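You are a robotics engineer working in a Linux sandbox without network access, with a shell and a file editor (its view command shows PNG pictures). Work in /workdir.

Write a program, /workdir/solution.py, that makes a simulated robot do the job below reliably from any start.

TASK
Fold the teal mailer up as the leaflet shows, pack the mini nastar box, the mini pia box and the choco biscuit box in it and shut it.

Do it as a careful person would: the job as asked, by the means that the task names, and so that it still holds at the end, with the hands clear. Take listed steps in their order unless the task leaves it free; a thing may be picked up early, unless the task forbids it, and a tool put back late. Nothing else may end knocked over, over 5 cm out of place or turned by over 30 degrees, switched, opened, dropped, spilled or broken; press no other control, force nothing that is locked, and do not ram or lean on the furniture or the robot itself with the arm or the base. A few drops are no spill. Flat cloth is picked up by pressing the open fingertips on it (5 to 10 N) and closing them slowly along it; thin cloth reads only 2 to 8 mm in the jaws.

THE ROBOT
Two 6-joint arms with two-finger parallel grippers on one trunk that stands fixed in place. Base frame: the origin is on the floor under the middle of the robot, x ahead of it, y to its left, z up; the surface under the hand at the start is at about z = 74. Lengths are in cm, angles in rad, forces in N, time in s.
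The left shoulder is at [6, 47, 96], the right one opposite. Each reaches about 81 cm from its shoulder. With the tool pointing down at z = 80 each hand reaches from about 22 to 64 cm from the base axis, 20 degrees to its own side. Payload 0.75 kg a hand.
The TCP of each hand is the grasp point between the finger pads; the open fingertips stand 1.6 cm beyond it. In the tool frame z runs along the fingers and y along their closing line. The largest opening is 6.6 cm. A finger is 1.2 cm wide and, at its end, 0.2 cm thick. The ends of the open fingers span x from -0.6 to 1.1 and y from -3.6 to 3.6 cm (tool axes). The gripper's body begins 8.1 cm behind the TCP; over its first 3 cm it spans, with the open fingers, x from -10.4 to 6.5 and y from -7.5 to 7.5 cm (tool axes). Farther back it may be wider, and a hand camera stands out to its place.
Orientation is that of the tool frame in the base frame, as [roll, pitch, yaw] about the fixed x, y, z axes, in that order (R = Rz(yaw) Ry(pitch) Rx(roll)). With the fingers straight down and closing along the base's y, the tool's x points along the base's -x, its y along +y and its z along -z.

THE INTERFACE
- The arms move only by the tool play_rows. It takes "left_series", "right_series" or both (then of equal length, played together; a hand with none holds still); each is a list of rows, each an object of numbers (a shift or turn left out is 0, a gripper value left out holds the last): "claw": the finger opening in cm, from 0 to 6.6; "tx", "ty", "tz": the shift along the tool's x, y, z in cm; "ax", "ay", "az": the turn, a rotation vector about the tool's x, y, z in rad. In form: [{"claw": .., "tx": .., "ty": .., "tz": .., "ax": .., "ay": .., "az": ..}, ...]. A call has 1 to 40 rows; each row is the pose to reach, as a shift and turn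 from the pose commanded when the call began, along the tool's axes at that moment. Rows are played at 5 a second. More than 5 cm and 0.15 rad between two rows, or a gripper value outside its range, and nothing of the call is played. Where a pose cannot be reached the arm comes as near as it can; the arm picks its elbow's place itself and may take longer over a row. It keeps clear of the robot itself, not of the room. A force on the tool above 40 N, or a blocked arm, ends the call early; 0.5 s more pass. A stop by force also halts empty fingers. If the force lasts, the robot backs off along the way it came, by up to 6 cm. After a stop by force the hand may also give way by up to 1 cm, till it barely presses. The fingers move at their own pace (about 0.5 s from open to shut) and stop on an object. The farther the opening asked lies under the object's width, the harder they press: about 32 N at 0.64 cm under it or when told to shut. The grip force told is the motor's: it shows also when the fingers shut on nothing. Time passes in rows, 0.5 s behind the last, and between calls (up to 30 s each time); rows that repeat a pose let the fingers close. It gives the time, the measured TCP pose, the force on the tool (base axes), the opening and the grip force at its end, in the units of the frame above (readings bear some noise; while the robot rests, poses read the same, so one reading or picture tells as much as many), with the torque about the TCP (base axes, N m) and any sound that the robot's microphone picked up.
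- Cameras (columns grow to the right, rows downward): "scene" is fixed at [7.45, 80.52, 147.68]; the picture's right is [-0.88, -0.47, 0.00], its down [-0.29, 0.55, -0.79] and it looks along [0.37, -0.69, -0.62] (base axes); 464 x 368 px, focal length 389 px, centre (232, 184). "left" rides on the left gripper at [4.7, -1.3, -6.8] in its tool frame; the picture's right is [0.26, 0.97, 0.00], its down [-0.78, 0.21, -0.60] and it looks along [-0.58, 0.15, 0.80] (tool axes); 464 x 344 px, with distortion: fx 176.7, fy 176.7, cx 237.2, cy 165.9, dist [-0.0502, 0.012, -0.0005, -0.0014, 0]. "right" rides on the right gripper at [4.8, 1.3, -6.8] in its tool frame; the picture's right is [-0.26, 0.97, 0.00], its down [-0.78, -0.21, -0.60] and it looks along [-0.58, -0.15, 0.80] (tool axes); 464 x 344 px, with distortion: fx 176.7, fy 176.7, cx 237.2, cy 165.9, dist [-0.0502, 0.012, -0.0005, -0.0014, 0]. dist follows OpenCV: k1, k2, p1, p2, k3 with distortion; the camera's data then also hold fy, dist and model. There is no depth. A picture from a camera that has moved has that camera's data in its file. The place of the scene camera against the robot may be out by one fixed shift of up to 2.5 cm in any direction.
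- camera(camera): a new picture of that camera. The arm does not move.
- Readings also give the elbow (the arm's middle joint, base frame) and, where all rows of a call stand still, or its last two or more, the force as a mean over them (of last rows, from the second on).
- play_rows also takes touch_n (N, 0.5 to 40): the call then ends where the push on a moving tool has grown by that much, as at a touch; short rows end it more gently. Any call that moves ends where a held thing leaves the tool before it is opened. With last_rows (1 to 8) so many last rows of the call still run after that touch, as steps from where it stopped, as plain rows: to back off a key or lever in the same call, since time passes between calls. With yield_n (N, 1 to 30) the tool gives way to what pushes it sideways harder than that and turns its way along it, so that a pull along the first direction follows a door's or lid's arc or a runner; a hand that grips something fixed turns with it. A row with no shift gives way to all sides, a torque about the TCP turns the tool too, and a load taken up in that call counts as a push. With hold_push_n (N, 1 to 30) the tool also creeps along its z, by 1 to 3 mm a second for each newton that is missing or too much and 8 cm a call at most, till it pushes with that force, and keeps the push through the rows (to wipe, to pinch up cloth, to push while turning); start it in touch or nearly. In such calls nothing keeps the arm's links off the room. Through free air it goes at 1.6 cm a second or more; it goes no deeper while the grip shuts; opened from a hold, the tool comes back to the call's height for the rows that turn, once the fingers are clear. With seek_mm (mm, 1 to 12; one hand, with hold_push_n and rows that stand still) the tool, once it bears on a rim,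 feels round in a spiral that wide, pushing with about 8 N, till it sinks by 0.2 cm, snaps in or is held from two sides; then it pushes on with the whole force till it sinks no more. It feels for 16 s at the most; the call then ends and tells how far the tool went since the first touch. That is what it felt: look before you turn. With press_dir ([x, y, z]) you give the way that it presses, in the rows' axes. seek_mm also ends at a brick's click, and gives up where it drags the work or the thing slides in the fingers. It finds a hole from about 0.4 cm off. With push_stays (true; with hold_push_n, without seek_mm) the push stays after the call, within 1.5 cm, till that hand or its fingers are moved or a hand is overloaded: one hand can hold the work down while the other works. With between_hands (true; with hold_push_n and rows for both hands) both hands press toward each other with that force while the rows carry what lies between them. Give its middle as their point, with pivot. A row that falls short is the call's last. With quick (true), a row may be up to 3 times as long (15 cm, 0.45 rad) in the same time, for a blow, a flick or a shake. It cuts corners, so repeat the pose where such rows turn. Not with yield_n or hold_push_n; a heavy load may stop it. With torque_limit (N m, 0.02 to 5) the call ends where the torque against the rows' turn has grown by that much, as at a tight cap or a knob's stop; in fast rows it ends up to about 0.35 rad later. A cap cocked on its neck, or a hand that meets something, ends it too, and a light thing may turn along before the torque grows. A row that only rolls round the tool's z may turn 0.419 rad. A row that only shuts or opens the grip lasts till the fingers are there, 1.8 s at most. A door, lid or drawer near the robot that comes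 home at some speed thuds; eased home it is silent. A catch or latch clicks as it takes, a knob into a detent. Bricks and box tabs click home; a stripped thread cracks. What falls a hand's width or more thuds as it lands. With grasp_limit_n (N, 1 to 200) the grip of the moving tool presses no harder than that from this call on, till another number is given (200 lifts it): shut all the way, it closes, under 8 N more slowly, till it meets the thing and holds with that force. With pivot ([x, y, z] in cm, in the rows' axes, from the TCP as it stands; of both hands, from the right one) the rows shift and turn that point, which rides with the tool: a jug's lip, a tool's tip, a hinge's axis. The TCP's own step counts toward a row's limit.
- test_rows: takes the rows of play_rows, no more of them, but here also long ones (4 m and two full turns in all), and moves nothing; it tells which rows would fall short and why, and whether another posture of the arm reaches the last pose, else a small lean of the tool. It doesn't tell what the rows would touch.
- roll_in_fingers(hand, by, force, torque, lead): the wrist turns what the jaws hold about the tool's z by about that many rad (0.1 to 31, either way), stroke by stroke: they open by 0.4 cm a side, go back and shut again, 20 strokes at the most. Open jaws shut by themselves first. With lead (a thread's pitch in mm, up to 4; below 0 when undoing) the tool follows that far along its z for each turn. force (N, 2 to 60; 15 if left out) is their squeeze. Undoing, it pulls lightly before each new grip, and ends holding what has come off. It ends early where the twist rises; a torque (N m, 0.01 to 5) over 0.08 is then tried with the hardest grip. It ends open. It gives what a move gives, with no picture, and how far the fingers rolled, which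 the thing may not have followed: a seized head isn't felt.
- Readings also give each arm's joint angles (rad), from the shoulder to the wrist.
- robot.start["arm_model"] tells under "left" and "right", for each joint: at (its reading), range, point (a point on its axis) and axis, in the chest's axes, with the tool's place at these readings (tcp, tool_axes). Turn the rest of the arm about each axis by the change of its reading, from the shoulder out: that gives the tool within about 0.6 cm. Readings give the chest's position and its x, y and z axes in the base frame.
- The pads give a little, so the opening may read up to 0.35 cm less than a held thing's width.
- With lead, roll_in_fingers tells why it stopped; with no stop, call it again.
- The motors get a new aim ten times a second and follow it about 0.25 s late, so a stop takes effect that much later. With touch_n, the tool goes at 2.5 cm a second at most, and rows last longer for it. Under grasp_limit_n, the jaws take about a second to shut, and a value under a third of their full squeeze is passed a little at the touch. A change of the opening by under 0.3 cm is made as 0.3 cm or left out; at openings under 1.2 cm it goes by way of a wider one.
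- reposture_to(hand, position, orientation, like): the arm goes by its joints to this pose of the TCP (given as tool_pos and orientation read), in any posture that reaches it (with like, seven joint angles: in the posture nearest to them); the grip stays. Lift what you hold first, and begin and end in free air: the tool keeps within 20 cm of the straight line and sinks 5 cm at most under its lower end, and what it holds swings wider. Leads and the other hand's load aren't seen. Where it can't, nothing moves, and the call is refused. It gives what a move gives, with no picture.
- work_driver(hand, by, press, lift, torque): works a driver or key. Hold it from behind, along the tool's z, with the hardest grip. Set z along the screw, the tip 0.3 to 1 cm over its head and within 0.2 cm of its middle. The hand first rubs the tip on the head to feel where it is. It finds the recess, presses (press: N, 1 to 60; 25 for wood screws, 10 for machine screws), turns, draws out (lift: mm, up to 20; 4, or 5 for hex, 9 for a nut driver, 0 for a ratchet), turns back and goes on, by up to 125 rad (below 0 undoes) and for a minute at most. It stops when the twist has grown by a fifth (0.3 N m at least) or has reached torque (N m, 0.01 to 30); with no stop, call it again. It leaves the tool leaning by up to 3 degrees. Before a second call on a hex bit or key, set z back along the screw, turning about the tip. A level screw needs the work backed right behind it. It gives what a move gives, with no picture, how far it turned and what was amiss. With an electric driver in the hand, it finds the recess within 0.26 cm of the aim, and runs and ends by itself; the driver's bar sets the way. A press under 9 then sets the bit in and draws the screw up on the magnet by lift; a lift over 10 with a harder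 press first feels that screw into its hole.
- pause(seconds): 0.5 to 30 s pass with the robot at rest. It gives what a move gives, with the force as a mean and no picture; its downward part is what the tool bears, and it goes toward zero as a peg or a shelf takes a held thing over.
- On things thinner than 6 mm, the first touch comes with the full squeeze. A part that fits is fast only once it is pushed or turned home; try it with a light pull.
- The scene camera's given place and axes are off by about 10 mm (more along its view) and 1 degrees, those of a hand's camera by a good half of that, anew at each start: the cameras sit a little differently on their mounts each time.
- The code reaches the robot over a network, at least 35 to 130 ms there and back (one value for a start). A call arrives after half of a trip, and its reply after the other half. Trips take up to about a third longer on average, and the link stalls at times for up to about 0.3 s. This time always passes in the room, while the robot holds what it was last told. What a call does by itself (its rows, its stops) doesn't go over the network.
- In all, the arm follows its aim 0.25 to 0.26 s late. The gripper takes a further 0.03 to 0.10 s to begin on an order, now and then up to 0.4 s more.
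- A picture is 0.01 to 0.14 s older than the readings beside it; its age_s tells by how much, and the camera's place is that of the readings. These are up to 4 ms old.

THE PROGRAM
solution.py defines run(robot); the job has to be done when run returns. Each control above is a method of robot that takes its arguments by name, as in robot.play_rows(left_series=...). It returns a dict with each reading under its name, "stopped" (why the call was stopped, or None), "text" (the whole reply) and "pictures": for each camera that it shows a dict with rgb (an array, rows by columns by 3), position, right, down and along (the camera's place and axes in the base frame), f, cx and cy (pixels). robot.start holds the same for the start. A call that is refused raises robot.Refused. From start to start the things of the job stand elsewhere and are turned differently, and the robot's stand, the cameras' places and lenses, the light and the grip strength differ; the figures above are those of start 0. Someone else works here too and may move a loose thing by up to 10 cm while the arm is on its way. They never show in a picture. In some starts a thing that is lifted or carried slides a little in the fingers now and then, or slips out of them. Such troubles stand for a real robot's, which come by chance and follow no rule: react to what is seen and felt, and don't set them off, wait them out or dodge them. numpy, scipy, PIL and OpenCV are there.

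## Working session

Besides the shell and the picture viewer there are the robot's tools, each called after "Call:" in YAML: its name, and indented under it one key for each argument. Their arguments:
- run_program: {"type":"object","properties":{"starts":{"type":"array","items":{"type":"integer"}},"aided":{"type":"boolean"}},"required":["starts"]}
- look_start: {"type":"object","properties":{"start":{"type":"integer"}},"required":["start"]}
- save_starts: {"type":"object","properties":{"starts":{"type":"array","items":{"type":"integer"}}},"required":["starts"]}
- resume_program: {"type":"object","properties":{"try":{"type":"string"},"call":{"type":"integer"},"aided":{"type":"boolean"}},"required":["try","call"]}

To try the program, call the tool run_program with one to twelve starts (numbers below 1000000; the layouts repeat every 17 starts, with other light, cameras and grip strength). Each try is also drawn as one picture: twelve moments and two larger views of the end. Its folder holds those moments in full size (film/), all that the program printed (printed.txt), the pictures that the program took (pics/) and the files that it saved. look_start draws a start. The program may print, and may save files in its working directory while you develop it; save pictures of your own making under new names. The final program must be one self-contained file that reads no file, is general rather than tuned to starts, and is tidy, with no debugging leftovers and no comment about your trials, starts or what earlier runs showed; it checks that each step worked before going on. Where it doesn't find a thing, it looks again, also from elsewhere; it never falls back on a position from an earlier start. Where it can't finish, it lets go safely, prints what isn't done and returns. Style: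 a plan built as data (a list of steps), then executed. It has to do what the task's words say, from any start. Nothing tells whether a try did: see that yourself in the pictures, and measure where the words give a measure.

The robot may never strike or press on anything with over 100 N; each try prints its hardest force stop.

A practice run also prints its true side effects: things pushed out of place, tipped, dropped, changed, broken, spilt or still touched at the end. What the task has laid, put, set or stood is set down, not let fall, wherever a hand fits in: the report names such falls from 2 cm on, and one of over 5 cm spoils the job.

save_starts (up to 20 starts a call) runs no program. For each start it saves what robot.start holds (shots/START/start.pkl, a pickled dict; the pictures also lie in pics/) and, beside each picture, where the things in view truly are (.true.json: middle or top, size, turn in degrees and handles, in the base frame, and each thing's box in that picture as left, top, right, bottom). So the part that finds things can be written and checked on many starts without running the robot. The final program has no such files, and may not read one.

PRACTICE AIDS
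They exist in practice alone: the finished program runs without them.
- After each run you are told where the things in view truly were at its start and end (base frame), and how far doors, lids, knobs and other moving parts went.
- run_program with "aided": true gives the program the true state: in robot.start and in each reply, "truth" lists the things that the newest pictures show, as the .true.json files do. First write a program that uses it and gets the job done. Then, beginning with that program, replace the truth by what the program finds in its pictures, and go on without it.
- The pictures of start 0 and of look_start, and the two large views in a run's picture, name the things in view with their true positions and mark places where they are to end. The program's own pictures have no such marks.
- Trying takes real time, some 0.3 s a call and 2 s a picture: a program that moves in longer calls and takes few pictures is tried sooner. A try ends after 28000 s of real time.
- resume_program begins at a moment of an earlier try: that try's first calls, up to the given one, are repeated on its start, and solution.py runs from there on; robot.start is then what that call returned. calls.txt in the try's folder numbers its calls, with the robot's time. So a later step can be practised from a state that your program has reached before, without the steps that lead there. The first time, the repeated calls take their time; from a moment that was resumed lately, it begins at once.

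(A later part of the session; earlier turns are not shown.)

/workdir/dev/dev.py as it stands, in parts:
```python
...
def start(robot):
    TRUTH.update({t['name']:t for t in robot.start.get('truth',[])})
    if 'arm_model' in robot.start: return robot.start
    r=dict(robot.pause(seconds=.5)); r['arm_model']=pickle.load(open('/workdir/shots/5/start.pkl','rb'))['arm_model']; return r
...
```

```bash
cd /workdir && cat dev/proto.py dev/dev.py dev/build.sh dev/v.py
```

```text
CAL={'left':[-0.8,0.2,-0.2,1.9,-2.3,-2.5],'right':[0.0,0.2,-0.1,-0.6,-3.0,4.0]}
class Job(Folding):
    def __init__(self,robot):
        dev.JOB=self; self.robot=robot; self.rig=Rig(robot)
        for h,a in self.rig.arms.items(): a.offsets=np.radians(CAL[h]); a.settle()
        self.box=Mailer(35.66,5.76,-81.5); self.failed=False
    def peek(self,cam,tag='',sync=False):
        dev.snap(f'{self.rig.reply["clock"]:04.0f}_{tag}')
        tr=dev.seen(cam,self.robot.camera(camera=cam),tag)
        if dev.DRY: return
        if tag in('free','sync'):
            ta=dev.true_angles(tr); self.failed|=any(abs(v-self.box.angles[k])>22 for k,v in ta.items()); self.box.angles.update(ta)
            if 'teal mailer' in tr: self.box.pose=dev.true_pose(tr)+[1.06,-.17,0]
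    def park(self,hand):
        s=SIDE[hand]
        self.rig.swing(hand,self.box.aim((s*22,-3,16),heading(0,50)*[s,1,1],(0,1,0),OPEN,(s,0,0),centred=True))
    def drag(self,hand,goal):
        for i in range(3):
            e=np.array(goal)-self.box.pose
            if np.abs(e[:2]).max()<1.2 and abs(e[2])<4: break
            self.hold(hand,SIDE[hand]*3,3,0,10,88); a=self.rig.arms[hand].aim; new=Mailer(*goal); new.pose[2]+=2*np.sign(e[2])
            to=new.world(self.box.local(a.p)); f=a.push+6*unit(to-a.p)
            self.rig.go(hand,a.but(push=f),Aim(to,new.R@self.box.R.T@a.R,a.claw,f),step=.7)
            self.box.pose=np.array(goal,float); self.leave(hand); self.peek(hand,'sync')
    def shift(self,hand,name,x,y,yaw):
        t=dev.TRUTH[name]; rig=self.rig
        def at(x,y,yaw,claw):
            for k in (0,180):
                g=Mailer(x,y,yaw+k)
                if (g.R[:,0]@(rig.arms[hand].points[1]-[x,y,96]))>0: break
            lean=0 if np.hypot(x-6,y+47*SIDE[hand])<56 else 28
            return g.aim((0,0,.7),heading(0,90-lean),(0,1,0),claw,(1,0,0),centred=True),lean
        a,lean=at(t['centre'][0]+.76,t['centre'][1],t['yaw'],OPEN)
        self.reach(hand,a.but(2.5*UP),up=5); rig.trim(hand); self.peek(hand,'good'); a=rig.arms[hand].aim.but(-2.5*UP)
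        rig.go(hand,a,step=.6); rig.grip(hand,0,limit=8,rest=6); dev.log('   grip',rig.arms[hand].width)
        b=Aim((x,y,a.p[2]),rot(UP*np.radians(wrap(yaw-t['yaw'],180)))@a.R,0); a=a.but(claw=0)
        rig.go(hand,a.but(3*UP),b.but(3*UP),b,step=1.5); rig.grip(hand,OPEN); self.leave(hand,up=8); self.peek(hand,'put'); dev.log('   ',dev.TRUTH[name]['centre'],dev.TRUTH[name]['yaw'])
    def slide(self,hand,name,dx,dy):
        t=dev.TRUTH[name]; rig=self.rig; g=Mailer(t['centre'][0]+1.06,t['centre'][1]-.17,0)
        a=g.aim((0,0,1.6),UP,(0,1,0),3,(-1,0,0),centred=True); d=np.array([dx,dy,0.]); f=-2*UP+3*unit(d)
        self.reach(hand,a.but(UP),up=6); rig.go(hand,a.but(.5*UP),step=.5); dev.log('   top',rig.touch_down(hand,2)); a=rig.arms[hand].aim; rig.go(hand,a.but(d,push=f),step=.8); self.leave(hand,up=8); self.peek(hand,'put'); dev.log('   ',dev.TRUTH[name]['centre'],dev.TRUTH[name]['yaw'])
    def pack(self,hand,name,level,grip,put):
        t=dev.TRUTH[name]; rig=self.rig; s=SIDE[hand]; rig.loaded=False
        for k in (0,180):
            g=Mailer(t['centre'][0]+1.06,t['centre'][1]-.17,t['yaw']+k)
            if g.R[:,0]@self.box.R[:,0]*s>0: break
        a=g.aim((0,0,grip),UP,(0,1,0),OPEN,(1,0,0),centred=True)
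        self.reach(hand,a.but(2.5*UP),up=6); rig.trim(hand); self.peek(hand,'good'); a=rig.arms[hand].aim.but(-2.5*UP)
        rig.go(hand,a,step=.6); rig.grip(hand,0,limit=8,rest=6); w=rig.arms[hand].width; dev.log('   grip',w); a=a.but(claw=0)
        def at(u,h): return self.box.aim((s*u,0,h),UP,(0,1,0),0,(s,0,0),centred=True)
        rig.loaded=True; ok=rig.go(hand,a.but(3*UP),at(19,4),at(16,10.3),at(0,10.3),step=2); rig.loaded=False
        if not ok:
            rig.grip(hand,OPEN); self.leave(hand,up=8); self.peek(hand,'lost'); return self.pack(hand,name,level,grip,put)
        rig.trim(hand); self.peek(hand,'over')
        rig.go(hand,rig.arms[hand].aim.but((put-10.3)*UP),step=.8,rest=2); self.peek(hand,'low')
        rig.grip(hand,w+.6,limit=8); self.peek(hand,'loose'); self.leave(hand,up=10); self.peek(hand,'free'); dev.log('   ',self.box.local(np.array(dev.TRUTH[name]['centre'])+[1.06,-.17,0]),dev.TRUTH[name]['yaw'])
        rig.grip(hand,OPEN,rest=0)
    def show(self): self.peek('scene','sync')
def DRYFIX(job):
    if dev.DRY: job.rig.robot.dry(job.rig)
def run(robot):
    job=Job(robot)
    try:
        skip=RESUME is not None
        if skip: dev.TRUTH.update({'mini pia box':dict(centre=[28.9,-42.5,74.8],yaw=90),'choco biscuit box':dict(centre=[53.1,-35.9,74.8],yaw=-160),'mini nastar box':dict(centre=[22.4,25.3,74.8],yaw=104)})
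        for name,steps in PLAN:
            if skip and name==RESUME[1]: skip=False; dev.restore(RESUME[0],RESUME[2] if len(RESUME)>2 else name); job.failed=False; DRYFIX(job); [a.calibrate(np.radians(CAL[h])) for h,a in job.rig.arms.items() if np.abs(a.offsets-np.radians(CAL[h])).max()>1e-6]
            if skip: continue
            dev.checkpoint(name)
            for f,*args in steps: dev.log('-',f,*args); getattr(job,f)(*args)
            if job.failed and not dev.DRY: break
            if name==UNTIL: break
        dev.checkpoint('end')
    except Trouble as e: dev.log('TROUBLE',e)
    finally: dev.save()
L,R='left','right'; TW=12
PLAN=[('goods',[('shift',R,'mini pia box',30,-43,90),('shift',R,'choco biscuit box',54,-36,-160)]),
 ('drag',[('park',R),('drag',L,(37.5,0,-90)),('show',)]),
 ('pry front',[('hold',L,0.5,2.5,14,25,47,90,OPEN,(0,-5)),('pry',R,'front',(2.2,-12.2),(0,-1),(1,0),1,{'front':88},3.8),('leave',L)]),
 ('crease front',[('hold',L,-3,8.3,5,25,52,90,OPEN,(5,0)),('pry',R,'right back ear',(12.86,8.6),(1,0),(0,-1),1,{'right back ear':48},2.5),('leave',L)]),
 ('raise back',[('hold',L,-4.5,-1.7,0,22,80,180,0),('raise_back',R,82),('leave',L,0,9)]),
 ('crease back',[('show',),('hold',L,-14.5,0.8,0,28),('crease_back',R,156,-68),('show',)]),
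 ('front',[('park',R),('swing_front',R,151),('park',R),('leave',L),('show',)]),
 ('right ears',[('pinch_front',L),('peek',L,'sync'),('crease_tab',R,'back ear',158),('crease_tab',R,'front ear',158),('let_go',L)]),
 ('left ears',[('park',L),('pinch_front',R),('crease_tab',L,'back ear',158),('crease_tab',L,'front ear',158),('show',)]),
 ('pry left',[('pry',L,'left inner',(-END_U,-2),(-1,0),(0,-1),1,{'left top':14,'left inner':46},2.2)]),
 ('raise left',[('raise_side',L)]),
 ('roll left',[('roll_side',L),('show',)]),
 ('seat left',[('park',L),('let_go',R),('park',R),('pinch_front',L),('peek',L,'sync')]),
 ('pry right',[('pry',R,'right inner',(END_U,-2),(1,0),(0,-1),1,{'right top':14,'right inner':46},2.2)]),
 ('raise right',[('raise_side',R)]),
 ('roll right',[('roll_side',R),('show',)]),
 ('test',[('park',R),('let_go',L),('park',L),('show',)]),
 ('pack',[('pack',R,'choco biscuit box',0,.85,2.4),('park',R),('slide',L,'mini nastar box',6,3),('pack',L,'mini nastar box',1,.8,3.0),('park',L),('pack',R,'mini pia box',2,.6,4.3),('park',R)]),
 ('flap',[('hold_side',L),('peek',L,'sync'),('crease_flap',R,140)]),
 ('wings',[('crease_tab',R,'wing',158),('leave',L,4,3),('park',L),('hold_side',R),('crease_tab',L,'wing',158)]),
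 ('lid',[('leave',R,4,3),('park',R),('hold_side',L),('tip_lid',R,58),('leave',L,4,3),('park',L),('show',)]),
 ('tuck',[('tuck',R),('park',R),('show',)]),
]
"""dev hooks: logging, truth, clearance, checkpoints"""
import pickle,sys,os,numpy as np,cv2
sys.path.insert(0,'/workdir/dev'); import shape
from scipy.spatial import cKDTree
np.set_printoptions(precision=2,suppress=True,linewidth=200)
DEC=0; M=None; JOB=None; DRY=False; LOGF=None; TRUTH={}; REC=[]; SNAP=[]; QUIET=False; IGNORE=()
def log(*a):
    global LOGF
    if LOGF is None: LOGF=open('log.txt','w')
    print(*a,file=LOGF,flush=True)
def start(robot):
    TRUTH.update({t['name']:t for t in robot.start.get('truth',[])})
    if 'arm_model' in robot.start: return robot.start
    r=dict(robot.pause(seconds=.5)); r['arm_model']=pickle.load(open('/workdir/shots/5/start.pkl','rb'))['arm_model']; return r
def before(rig):
    if DRY: rig.robot.dry(rig)
def loc(p): return JOB.box.local(p) if getattr(JOB,'box',None) else p
def moved(rig,h):
    a=rig.arms[h]; r=rig.reply; R=JOB.box.R if getattr(JOB,'box',None) else np.eye(3)
    f=lambda v:' '.join('%.1f'%x for x in v)
    if not QUIET or r['stopped']: log(f"{r['clock']:.0f} {h[0]} [{f(loc(a.aim.p))}] e",' '.join('%.2f'%x for x in (a.tip(a.q)[0]-a.aim.p)@R),'F',' '.join('%.0f'%x for x in np.array(r.get(h+'_mean force',r[h+'_force']))@R),'w',a.width,'STOP '+str(r['stopped'])[:90] if r['stopped'] else '')
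    extra=[l[:260] for l in r['text'].split('\n') if l.strip() and not l.startswith(('left_','right_','chest','clock','left joints','right joints','stops so'))]
    if extra: log('   ',extra)
def panel_points(box):
    out={}
    for n,(_,_,_,o) in M.PANELS.items():
        if n not in _PP:
            o=np.array(o,np.float32); lo,hi=o.min(0),o.max(0)
            G=np.stack(np.meshgrid(np.arange(lo[0],hi[0]+.01,.4),np.arange(lo[1],hi[1]+.01,.4)),-1).reshape(-1,2)
            G=G[[cv2.pointPolygonTest(o,(float(x),float(y)),False)>=0 for x,y in G]]; _PP[n]=np.c_[G,np.full(len(G),.15)]
        out[n]=box.world(M.folded(n,_PP[n],box.angles))
    return out
_PP={}
NF=2*len(shape.FING)
def check(rig,h,track):
    if not DRY and not os.environ.get('CHECK'): return
    o=rig.arms[M.OTHER[h]]; CO=shape.armcloud(o,o.q_aim,o.aim.claw); a=rig.arms[h]; box=getattr(JOB,'box',None); worst={}
    PP=panel_points(box) if box else {}
    for k in sorted({*range(0,len(track),2),len(track)-1}):
        q,aim=track[k]; C=shape.armcloud(a,q,aim.claw); ang=getattr(aim,'angles',None)
        if ang: 
            keep=dict(box.angles); box.angles.update(ang); PP=panel_points(box); box.angles=keep
        g={'hands':shape.gap(CO,C)-1,'stand':shape.standgap(C)-.5,'table':C[NF:,2].min()-74,'j5':q[4]*3,'j3':q[2]*2,'j6':(3.05-abs(q[5]))*4}
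        T=cKDTree(C[NF:]); Fi=cKDTree(C[:NF][np.tile(shape.FING[:,2]<-3,2)]); TO=cKDTree(CO[np.r_[np.tile(shape.FING[:,2]<-2,2),np.ones(len(CO)-NF,bool)]])
        for n,P in PP.items():
            g['body-'+n]=T.query(P,distance_upper_bound=3)[0].min(); g['fing-'+n]=Fi.query(P,distance_upper_bound=3)[0].min()+.6
            if ang: g['other-'+n]=TO.query(P,distance_upper_bound=3)[0].min()+(.4 if n!='front' else 1)
        for n,v in g.items():
            if v<worst.get(n,(1.0,))[0]: worst[n]=(v,k)
    if worst: log('   CLOSE',h[0],loc(track[-1][1].p).round(1),len(track),' '.join(f'{n}:{v:.1f}@{k}' for n,(v,k) in worst.items()))
def snap(tag=''):
    if not DRY: return
    b=JOB.box; items=[(M.folded(n,np.c_[np.array(o),np.full(len(o),.15)],b.angles),(0,150,150),True) for n,(_,_,_,o) in M.PANELS.items()]
    for h,c in (('left',(200,0,0)),('right',(0,0,200))):
        a=JOB.rig.arms[h]; items.append((b.local(shape.armcloud(a,a.q_aim,a.aim.claw)),c,False))
    cv2.imwrite(f'/tmp/dry/{tag}.png',shape.views(items)[...,::-1])
NAMES={'front':'front wall','back':'back wall','lid':'lid','flap':'tuck flap'}
for _h in ('left','right'):
    NAMES.update({f'{_h} {a}':f'{_h} {b}' for a,b in (('front ear','front ear'),('back ear','back ear'),('wing','lid wing'),('outer','outer wall'),('top','wall top'),('inner','inner wall'))})
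def true_angles(tr): return {n:tr['teal mailer '+t]['now'] for n,t in NAMES.items() if 'teal mailer '+t in tr}
def true_pose(tr):
    if 'teal mailer' not in tr: return None
    t=tr['teal mailer']; p=np.array([*t['centre'][:2],t['yaw']],float); A=[np.array([0,0.])];B=[p[:2]]; ang=true_angles(TRUTH)
    for n,v in NAMES.items():
        if 'teal mailer '+v in tr and (n.endswith('outer') or n in('front','back') or (n.endswith(('top','inner')) and abs(ang.get(n.split()[0]+' outer',9))<1)): A.append(M.PANELS[n][1]);B.append(tr['teal mailer '+v]['pivot'][:2])
    A=np.array(A)@[1,1j];B=np.array(B)@[1,1j]; a=A-A.mean(); z=(B-B.mean())@a.conj()+150*np.exp(1j*np.radians(p[2])); z/=abs(z); c=B.mean()-z*A.mean()
    return np.array([c.real,c.imag,np.degrees(np.angle(z))])
def short(n): return ''.join(w[0] for w in n.split()) if ' ' in n else n
def seen(cam,reply,tag=''):
    tr={t['name']:t for t in reply.get('truth',[])}; TRUTH.update(tr); rig=JOB.rig
    REC.append(dict(cam=cam,pic=reply['pictures'][cam],q={h:a.q for h,a in rig.arms.items()},w={h:a.width for h,a in rig.arms.items()},truth=tr,tag=tag,clock=rig.reply['clock'],box=(JOB.box.pose.copy(),dict(JOB.box.angles)) if getattr(JOB,'box',None) else None))
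    if tr and not DRY:
        t=tr.get('teal mailer')
        log('  see',cam[0],tag,' '.join(f'{short(n)}={v:.{DEC}f}' for n,v in sorted(true_angles(tr).items()) if abs(v)>.9),true_pose(tr).round(1) if t else '','tilt %d'%t['tilt'] if t and t['tilt'] else '')
    return tr
def checkpoint(name):
    st={k:v for k,v in JOB.__dict__.items() if k not in('rig','robot')}
    pickle.dump(TRUTH,open(f'tr_{name.replace(" ","_")}.pkl','wb'))
    pickle.dump((pack(st),{h:pack({k:v for k,v in a.__dict__.items()}) for h,a in JOB.rig.arms.items()}),open(f'cp_{name.replace(" ","_")}.pkl','wb'))
    log('==',name,'at',JOB.rig.reply['clock'])
def pack(o):
    if isinstance(o,dict): return {k:pack(v) for k,v in o.items()}
    if isinstance(o,list): return [pack(v) for v in o]
    if hasattr(o,'__dict__') and hasattr(M,type(o).__name__): return ('OBJ',type(o).__name__,pack(o.__dict__))
    return o
def unpack(o):
    if isinstance(o,dict): return {k:unpack(v) for k,v in o.items()}
    if isinstance(o,list): return [unpack(v) for v in o]
    if isinstance(o,tuple) and len(o)==3 and isinstance(o[0],str) and o[0]=='OBJ':
        x=object.__new__(getattr(M,o[1])); x.__dict__.update(unpack(o[2])); return x
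    return o
def restore(run,name):
    st,arms=pickle.load(open(f'/workdir/runs/{run}/cp_{name.replace(" ","_")}.pkl','rb'))
    JOB.__dict__.update(unpack(st))
    f=f'/workdir/runs/{run}/tr_{name.replace(" ","_")}.pkl'
    if os.path.exists(f): TRUTH.update(pickle.load(open(f,'rb')))
    for h,a in JOB.rig.arms.items(): a.__dict__.update(unpack(arms[h]))
def save(): pickle.dump(REC,open('rec.pkl','wb'))
#!/bin/bash
# build.sh "<RESUME>" "<UNTIL>"
cd /workdir
{ echo "import sys; sys.path.insert(0,'/workdir/dev'); import dev, types"; cat src/core.py src/model.py src/fold.py dev/proto.py; echo "RESUME=${1:-None}; UNTIL=${2:-None}"; echo "dev.M=types.SimpleNamespace(**globals())"; } > solution.py
import sys,pickle,glob,os,time,numpy as np
os.chdir('/workdir'); sys.path[:0]=['/workdir','/workdir/dev']; import dev,shape
exec(''.join(open(f'src/{n}.py').read() for n in ('core','model','vision')+(('track',) if os.path.exists('src/track.py') else ())))
import types; dev.M=types.SimpleNamespace(**globals())
def arms(s):
    st=pickle.load(open(f'shots/{s}/start.pkl','rb')); A={h:Arm(st['arm_model'][h],st['chest position']) for h in HANDS}
    return st,A
def recs(*ns):
    out=[]
    for n in ns:
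        for i,r in enumerate(pickle.load(open(glob.glob(f'runs/{n:03d}_*')[0]+'/rec.pkl','rb'))): r['id']=f'{n}.{i}'; out.append(r)
    return out
def truebox(r):
    dev.TRUTH.update(r['truth']); p=dev.true_pose(r['truth'])
    if p is None: return None
    b=Mailer(*p); b.angles.update(r['box'][1]); b.angles.update(dev.true_angles(r['truth'])); return b
def overlay(pic,view,box,sc=2,reach=3,text=''):
    im=cv2.resize(pic['rgb'],None,fx=sc,fy=sc,interpolation=cv2.INTER_CUBIC)[...,::-1].copy()
    idx,P,px,n,thin=view.expected_edges(Shape(box))
    if len(idx):
        e=view.find_edges(px,n,thin,np.full(len(idx),reach))
        for (x,y),t,k in zip(px,thin,e): cv2.circle(im,(int((x+.5)*sc),int((y+.5)*sc)),1,(0,0,255) if np.isnan(k) else (0,255,255) if t else (255,0,0),-1)
    cv2.putText(im,text,(4,16),0,.55,(0,0,0),3); cv2.putText(im,text,(4,16),0,.55,(255,255,255),1); return im
def sheet(ims,cols,name='m.png',scale=1):
    h=max(i.shape[0] for i in ims); w=max(i.shape[1] for i in ims); S=np.zeros((h*-(-len(ims)//cols),w*cols,3),np.uint8)
    for k,i in enumerate(ims): S[k//cols*h:k//cols*h+i.shape[0],k%cols*w:k%cols*w+i.shape[1]]=i
    cv2.imwrite(name,cv2.resize(S,None,fx=scale,fy=scale,interpolation=cv2.INTER_AREA))
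```

```bash
cd /workdir && cat dev/shape.py dev/dry.py dev/dr.sh dev/ev.sh dev/lg.sh dev/cn.sh dev/ed.py rect.py; ls runs | tail -20; python3 - <<'E'
import pickle
st=pickle.load(open('shots/0/start.pkl','rb'))
print(st.keys()); print({k:(v if k!='rgb' else v.shape) for k,v in st['pictures']['left'].items()})
E
cat shots/0/pics/*scene.true.json | head -c 2500
```

```text
"""dev only: gripper point cloud, clearance and drawing"""
import numpy as np, cv2
from scipy.spatial import cKDTree
def _box(x,y,z,st=.8):
    g=[np.linspace(a,b,max(2,int((b-a)/st)+1)) for a,b in (x,y,z)]
    P=np.stack(np.meshgrid(*g),-1).reshape(-1,3)
    k=sum((P[:,i]==g[i][0])|(P[:,i]==g[i][-1]) for i in range(3))>0
    return P[k]
# tip frame: origin between the fingertips
BODY=np.vstack([_box((-2.1,1.7),(-7.6,7.6),(-11.7,-9.4)),_box((-4,1),(-2.6,2.6),(-16.3,-11.7)),_box((-10.9,-6.5),(-2.1,2.1),(-14.5,-10.8)),
  _box((-6.5,-4),(-1.5,1.5),(-15.3,-13)),_box((3.9,6.1),(-2.4,2.4),(-10.3,-8.2)),_box((-2.9,2.2),(-2.9,2.9),(-23,-16.3))])
_F=[]
for d in np.arange(0,9.2,.4):
    yi=np.interp(d,[0,5.4,9.2],[0,.65,.7]); yo=np.interp(d,[0,2,4,5.5,9.2],[.15,1.05,2,2.5,2.6]); x0=np.interp(d,[0,6.5,9.2],[-.5,-2.9,-2.2]); x1=np.interp(d,[0,6.5,9.2],[.5,2.4,1.8])
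    for x in np.linspace(x0,x1,5): _F+=[(x,yi,-d),(x,yo,-d)]
FING=np.array(_F)
def cloud(p,R,w):
    f=FING+[0,w/2,0]; return np.vstack([f,f*[1,-1,1],BODY])@R.T+p
def armcloud(a,q,w):
    p,R,A,P=a.tip(q); C=cloud(p,R,w); wr=p-R[:,2]*21.7; el=P[2]
    d=(el-wr)/np.linalg.norm(el-wr); e1=np.cross(d,[0,0,1.]); e1/=np.linalg.norm(e1); e2=np.cross(d,e1)
    T=np.array([wr+d*t+3.2*(np.cos(k)*e1+np.sin(k)*e2) for t in np.arange(-2,28,2.) for k in np.arange(8)*np.pi/4])
    return np.vstack([C,T])
def gap(A,B): return cKDTree(A).query(B)[0].min()
def standgap(C): 
    d=np.c_[C[:,0]-17,C[:,2]-83.5]; return np.where((d>0).all(1),np.linalg.norm(d,axis=1),d.max(1)).min()
def _rot(ax,a): return cv2.Rodrigues(np.array(ax,float)*np.radians(a))[0]
def panels(A):
    """A: dict of angles -> {name: polygon in mailer frame}"""
    out={}; I=(np.eye(3),np.zeros(3))
    def hinge(T,pt,ax,a):
        Q=_rot(ax,a); pt=np.array([*pt,.15]); return T[0]@Q,T[1]+T[0]@(pt-Q@pt)
    def put(n,T,poly): out[n]=np.c_[np.array(poly,float),np.full(len(poly),.15)]@T[0].T+T[1]
    g=lambda n:A.get(n,0)
    put('base',I,[(-8.83,-4.9),(8.83,-4.9),(8.83,4.9),(-8.83,4.9)])
    W={}
    for n,t in (('f',-1),('b',1)):
        W[n]=hinge(I,(0,4.9*t),(t,0,0),g(n+'w')); put(n+'w',W[n],[(-8.45,4.9*t),(8.45,4.9*t),(8.45,12.2*t),(-8.45,12.2*t)])
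    L=hinge(W['b'],(0,12.19),(1,0,0),g('lid')); put('lid',L,[(-7.7,12.19),(7.7,12.19),(7.7,21.66),(-7.7,21.66)])
    put('tf',hinge(L,(0,21.66),(1,0,0),g('tf')),[(-7.2,21.66),(7.2,21.66),(7.2,26.3),(6.2,28.08),(5.2,28.35),(-5.2,28.35),(-6.2,28.08),(-7.2,26.3)])
    for m,s in (('l',-1),('r',1)):
        for n,t in (('f',-1),('b',1)):
            put(m+n+'e',hinge(W[n],(8.48*s,0),(0,-s,0),g(m+n+'e')),[(u*s,v*t) for u,v in [(8.48,5.2),(12.5,5.2),(12.86,5.6),(12.86,10.45),(10.3,11.9),(8.48,12)]])
        T=hinge(I,(8.83*s,0),(0,-s,0),g(m+'ow')); put(m+'ow',T,[(8.83*s,-5),(16.12*s,-5),(16.12*s,5),(8.83*s,5)])
        T=hinge(T,(16.12*s,0),(0,-s,0),g(m+'wt')); put(m+'wt',T,[(16.12*s,-4.62),(16.8*s,-4.62),(16.8*s,4.62),(16.12*s,4.62)])
        T=hinge(T,(16.8*s,0),(0,-s,0),g(m+'iw')); put(m+'iw',T,[(16.8*s,-4.62),(23.92*s,-4.33),(23.92*s,4.33),(16.8*s,4.62)])
        put(m+'lw',hinge(L,(7.68*s,0),(0,-s,0),g(m+'lw')),[(u*s,v) for u,v in [(7.68,12.45),(9.3,12.8),(10.7,13.5),(12.3,14.7),(14,16.5),(14,18.7),(7.68,21.03)]])
    return out
def views(items,S=9):
    """items: list of (points or polygon in mailer frame, colour, is_polygon)"""
    ims=[]
    for i,j,ri,rj in ((0,1,(-30,30),(-24,30)),(0,2,(-30,30),(-3,32)),(1,2,(-24,30),(-3,32))):
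        im=np.full((54*S,(ri[1]-ri[0])*S,3),255,np.uint8); f=lambda P:np.c_[(P[:,i]-ri[0])*S,(rj[1]-P[:,j])*S].astype(np.int32)
        if j==2: cv2.line(im,(0,rj[1]*S),(2000,rj[1]*S),(0,0,0),1)
        for P,c,poly in items:
            if poly: cv2.polylines(im,[f(P)],True,c,2)
            else:
                for x,y in f(P): cv2.circle(im,(int(x),int(y)),1,c,-1)
        ims.append(im)
    return np.hstack(ims)
import sys,pickle,runpy,os,glob,numpy as np
os.chdir('/workdir'); sys.path[:0]=['/workdir','/workdir/dev']; import rect,dev
g=runpy.run_path('/workdir/solution.py'); S=int(os.environ.get('S',5))
class Fake:
    def __init__(s):
        s.start=pickle.load(open(f'/workdir/shots/{S}/start.pkl','rb')); s.start['truth']=list(rect.truth(S).values()); [t.update(centre=[29,-42.5,74.8] if 'pia' in t['name'] else [53,-36,74.8]) for t in s.start['truth'] if os.environ.get('PARKED') and ('pia' in t['name'] or 'choco' in t['name'])]; s.r=dict(s.start); s.r['text']=''; s.r['stopped']=None
    def dry(s,rig):
        for h,a in rig.arms.items():
            q=np.zeros(7); q[g['JOINTS']]=a.q_aim; s.r[h+'_joint angles']=q; s.r[h+'_gripper_width']=a.aim.claw
    def play_rows(s,**k):
        s.r['clock']+=.5+.2*len(k.get('left_series',k.get('right_series'))); return dict(s.r)
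    def camera(s,camera): return s.start
    def pause(s,seconds): s.r['clock']+=seconds; return dict(s.r)
os.makedirs('/tmp/dry',exist_ok=True); [os.remove(f) for f in glob.glob('/tmp/dry/*.png')]; f=Fake(); os.chdir('/tmp/dry'); dev.DRY=True; dev.QUIET=True; g['run'](f)
print(''.join(l for l in open('log.txt') if not l.startswith('==')),'dry time',f.r['clock'])
#!/bin/bash
cd /workdir; python3 dev/dry.py | sed -E 's/ fing-(left|right) (back|front) ear:[0-9.]+@[0-9]+//' | grep -v -E 'CLOSE . \[[^]]*\] [0-9]+$' | awk '/^- /{h=$0;next}{if(h!=""){print h;h=""};print}' | cut -c1-170
#!/bin/bash
# events of the newest run
d=$(ls -d /workdir/runs/* | tail -${2:-1} | head -1); grep -E -v '^[0-9]+ [lr] \[' $d/log.txt | grep -v -E '^- (leave|park|show)' | cut -c1-130 | tail -${1:-80}; grep STOP $d/log.txt | cut -c1-120
#!/bin/bash
cat $(ls -d /workdir/runs/* | tail -1)/log.txt | grep -v 'IK MISS' | sed 's/dq \[[^]]*\]//; s/  */ /g; s/\[ /[/g' | cut -c1-${2:-150} | tail -${1:-50}
#!/bin/bash
# call numbers of the checkpoints of a run
d=$(ls -d /workdir/runs/* | grep "/${1:-}" | tail -1)
python3 - "$d" <<'P'
import sys,re
d=sys.argv[1]; calls=[]
for l in open(d+'/calls.txt'):
    m=re.match(r'\s*(\d+)\D+?([\d.]+) s',l)
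    if m: calls.append((int(m[1]),float(m[2]),l))
out=[]
for l in open(d+'/log.txt'):
    if l.startswith('=='):
        n,t=l[3:].rsplit(' at ',1); c=[k for k,s,_ in calls if abs(s-float(t))<.11]
        if c:
            k=c[0]
            while any(a==k+1 and 'camera' in b for a,_,b in calls): k+=1
            out.append(f'{n}:{k}')
print(d.split('/')[-1],' | '.join(out))
P
def sub(f,a,b,c=1):
    s=open(f).read(); assert a in s,(f,a); open(f,'w').write(s.replace(a,b) if c==0 else s.replace(a,b,c))
def between(f,a,b,new):
    s=open(f).read(); i=s.index(a); j=s.index(b,i) if b else len(s); open(f,'w').write(s[:i]+new+s[j:])
import json,pickle,sys,cv2
import numpy as np
def project(p,P):
    d=P-np.asarray(p['position']); z=d@np.asarray(p['along']); x=d@np.asarray(p['right'])/z; y=d@np.asarray(p['down'])/z
    if 'dist' in p:
        k1,k2,p1,p2,k3=p['dist']; r=x*x+y*y; g=1+k1*r+k2*r*r+k3*r**3
        x,y=x*g+2*p1*x*y+p2*(r+2*x*x), y*g+p1*(r+2*y*y)+2*p2*x*y
    return np.stack([p['f']*x+p['cx'],p.get('fy',p['f'])*y+p['cy']],-1)
def truth(s):
    d={}
    for c in ['scene','left','right']:
        for t in json.load(open(f'shots/{s}/pics/000_{c}.true.json'))['things']: d[t['name']]=t
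    return d
if __name__=='__main__':
    out=[]
    for s in [5,4]:
        st=pickle.load(open(f'shots/{s}/start.pkl','rb')); m=truth(s)['teal mailer']
        c=np.array(m['centre']); a=np.radians(m['yaw'])
        R=np.array([[np.cos(a),-np.sin(a),0],[np.sin(a),np.cos(a),0],[0,0,1]])
        u,v=np.meshgrid(np.arange(-30,30,1/15),np.arange(34,-18,-1/15))
        P=np.stack([u,v,0*u+.15],-1)@R.T+c
        p=st['pictures']['scene']; q=project(p,P).astype(np.float32)
        out.append(cv2.remap(p['rgb'],q[...,0],q[...,1],cv2.INTER_CUBIC))
    cv2.imwrite('r.png',np.hstack(out)[...,::-1])
026_start5
027_start5
028_start5
029_start5
030_start5
031_start5
032_start5
033_start5
034_start5
035_start5
036_start5
037_start5
038_start5
039_start5
040_start5
041_start5
042_start5
043_start5
044_start5
045_start5
dict_keys(['stopped', 'text', 'clock', 'left_tool_pos', 'left_orientation', 'left_force', 'left_moment', 'left_gripper_width', 'left_grasp_force', 'left_joint angles', 'left_elbow', 'right_tool_pos', 'right_orientation', 'right_force', 'right_moment', 'right_gripper_width', 'right_grasp_force', 'right_joint angles', 'right_elbow', 'chest position', 'chest axes', 'pictures', 'arm_model'])
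{'position': array([ 29.54,   7.21, 108.31]), 'right': array([-0.2511,  0.9676,  0.0242]), 'down': array([0.7843, 0.1886, 0.5911]), 'along': array([ 0.5674,  0.1675, -0.8063]), 'f': 176.7, 'cx': 237.2, 'cy': 165.9, 'fy': 176.7, 'dist': array([-0.0502,  0.012 , -0.0005, -0.0014,  0.    ]), 'model': 'radial', 'age_s': 0.089, 'rgb': (344, 464, 3)}
{"time_s": 0.0, "things": [{"name": "teal mailer", "centre": [29.2, -5.7, 74.1], "size": [17.6, 9.8, 0.3], "yaw": -84.0, "tilt": 0, "foot_top_z": [74.0, 74.3], "box": [276, 180, 323, 224]}, {"name": "mini nastar box", "centre": [46.1, 26.9, 74.8], "size": [11.0, 5.0, 1.6], "yaw": -18.0, "tilt": 0, "foot_top_z": [74.0, 75.6], "box": [169, 236, 213, 274]}, {"name": "teal mailer inside", "top": [29.6, -5.6, 74.3], "size": [13.2, 7.1], "yaw": -84.0}, {"name": "mini pia box", "centre": [57.4, -21.1, 74.8], "size": [10.5, 5.2, 1.6], "yaw": -151.0, "tilt": 0, "foot_top_z": [74.0, 75.6], "box": [222, 143, 253, 155]}, {"name": "choco biscuit box", "centre": [48.9, -38.7, 74.8], "size": [10.0, 4.8, 1.6], "yaw": 165.0, "tilt": 0, "foot_top_z": [74.0, 75.6], "box": [265, 126, 291, 141]}, {"name": "teal mailer left back ear", "centre": [36.5, 5.8, 74.1], "handles": [[36.0, 7.3, 74.1]], "moves": "turns", "axis": [1.0, 0.1, 0.0], "pivot": [36.9, 3.6, 74.1], "now": 0.0, "shut_open": [90.0, 0.0], "box": [249, 208, 274, 225]}, {"name": "teal mailer left outer wall", "centre": [28.0, 6.8, 74.1], "moves": "turns", "axis": [1.0, 0.1, 0.0], "pivot": [28.3, 3.1, 74.1], "now": -0.0, "shut_open": [90.0, 0.0], "box": [267, 215, 310, 243]}, {"name": "teal mailer left wall top", "centre": [27.6, 10.7, 74.1], "moves": "turns", "axis": [1.0, 0.1, 0.0], "pivot": [27.6, 10.4, 74.1], "now": 0.0, "shut_open": [90.0, 0.0], "box": [268, 233, 303, 244]}, {"name": "teal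 mailer left inner wall", "centre": [27.2, 14.6, 74.1], "handles": [[26.9, 17.4, 74.1]], "moves": "turns", "axis": [1.0, 0.1, 0.0], "pivot": [27.5, 11.1, 74.1], "now": 0.0, "shut_open": [90.0, 0.0], "box": [260, 235, 302, 265]}, {"name": "teal mailer left lid wing", "centre": [44.9, 6.3, 74.1], "handles": [[45.4, 9.3, 74.1]], "moves": "turns", "axis": [1.0, 0.1, 0.0], "pivot": [45.1, 3.7, 74.1], "now": 0.0, "shut_open": [90.0, 0.0], "box": [222, 199, 251, 218]}, {"name": "teal mailer right inner wall", "centre": [31.2, -25.9, 74.1], "handles": [[31.5, -28.8, 74.1]], "moves": "turns", "axis": [-1.0, -0.1, 0.0], "pivot": [30.9, -22.4, 74.1], "now": 0.0, "shut_open": [90.0, 0.0], "box": [299, 155, 329, 172]}, {"name": "teal mailer back wall", "centre": [37.7, -4.8, 74.1], "moves": "turns", "axis": [0.1, -1.0, 0.0], "pivot": [34.1, -5.2, 74.1], "now": -0.0, "shut_open": [90.0, 0.0], "box": [250, 175, 291, 215]}, {"name": "teal mailer left front ear", "centre": [19.8, 4.1, 74.1], "handles": [[20.0, 5.7, 74.1]], "moves": "turns", "axi
```

```bash
cd /workdir && python3 - <<'E'
import glob,cv2,numpy as np
ims=[]
for s in range(17):
    f=glob.glob(f'shots/{s}/pics/*scene.png')[0]
    im=cv2.imread(f); im=cv2.resize(im,(348,276),interpolation=cv2.INTER_AREA); cv2.putText(im,str(s),(4,16),0,.6,(0,0,255),2); ims.append(im)
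ims+= [np.zeros_like(ims[0])]*3
S=np.vstack([np.hstack(ims[i*5:i*5+5]) for i in range(4)])
cv2.imwrite('m.png',S); print(S.shape)
E
```

```text
(1104, 1740, 3)
```

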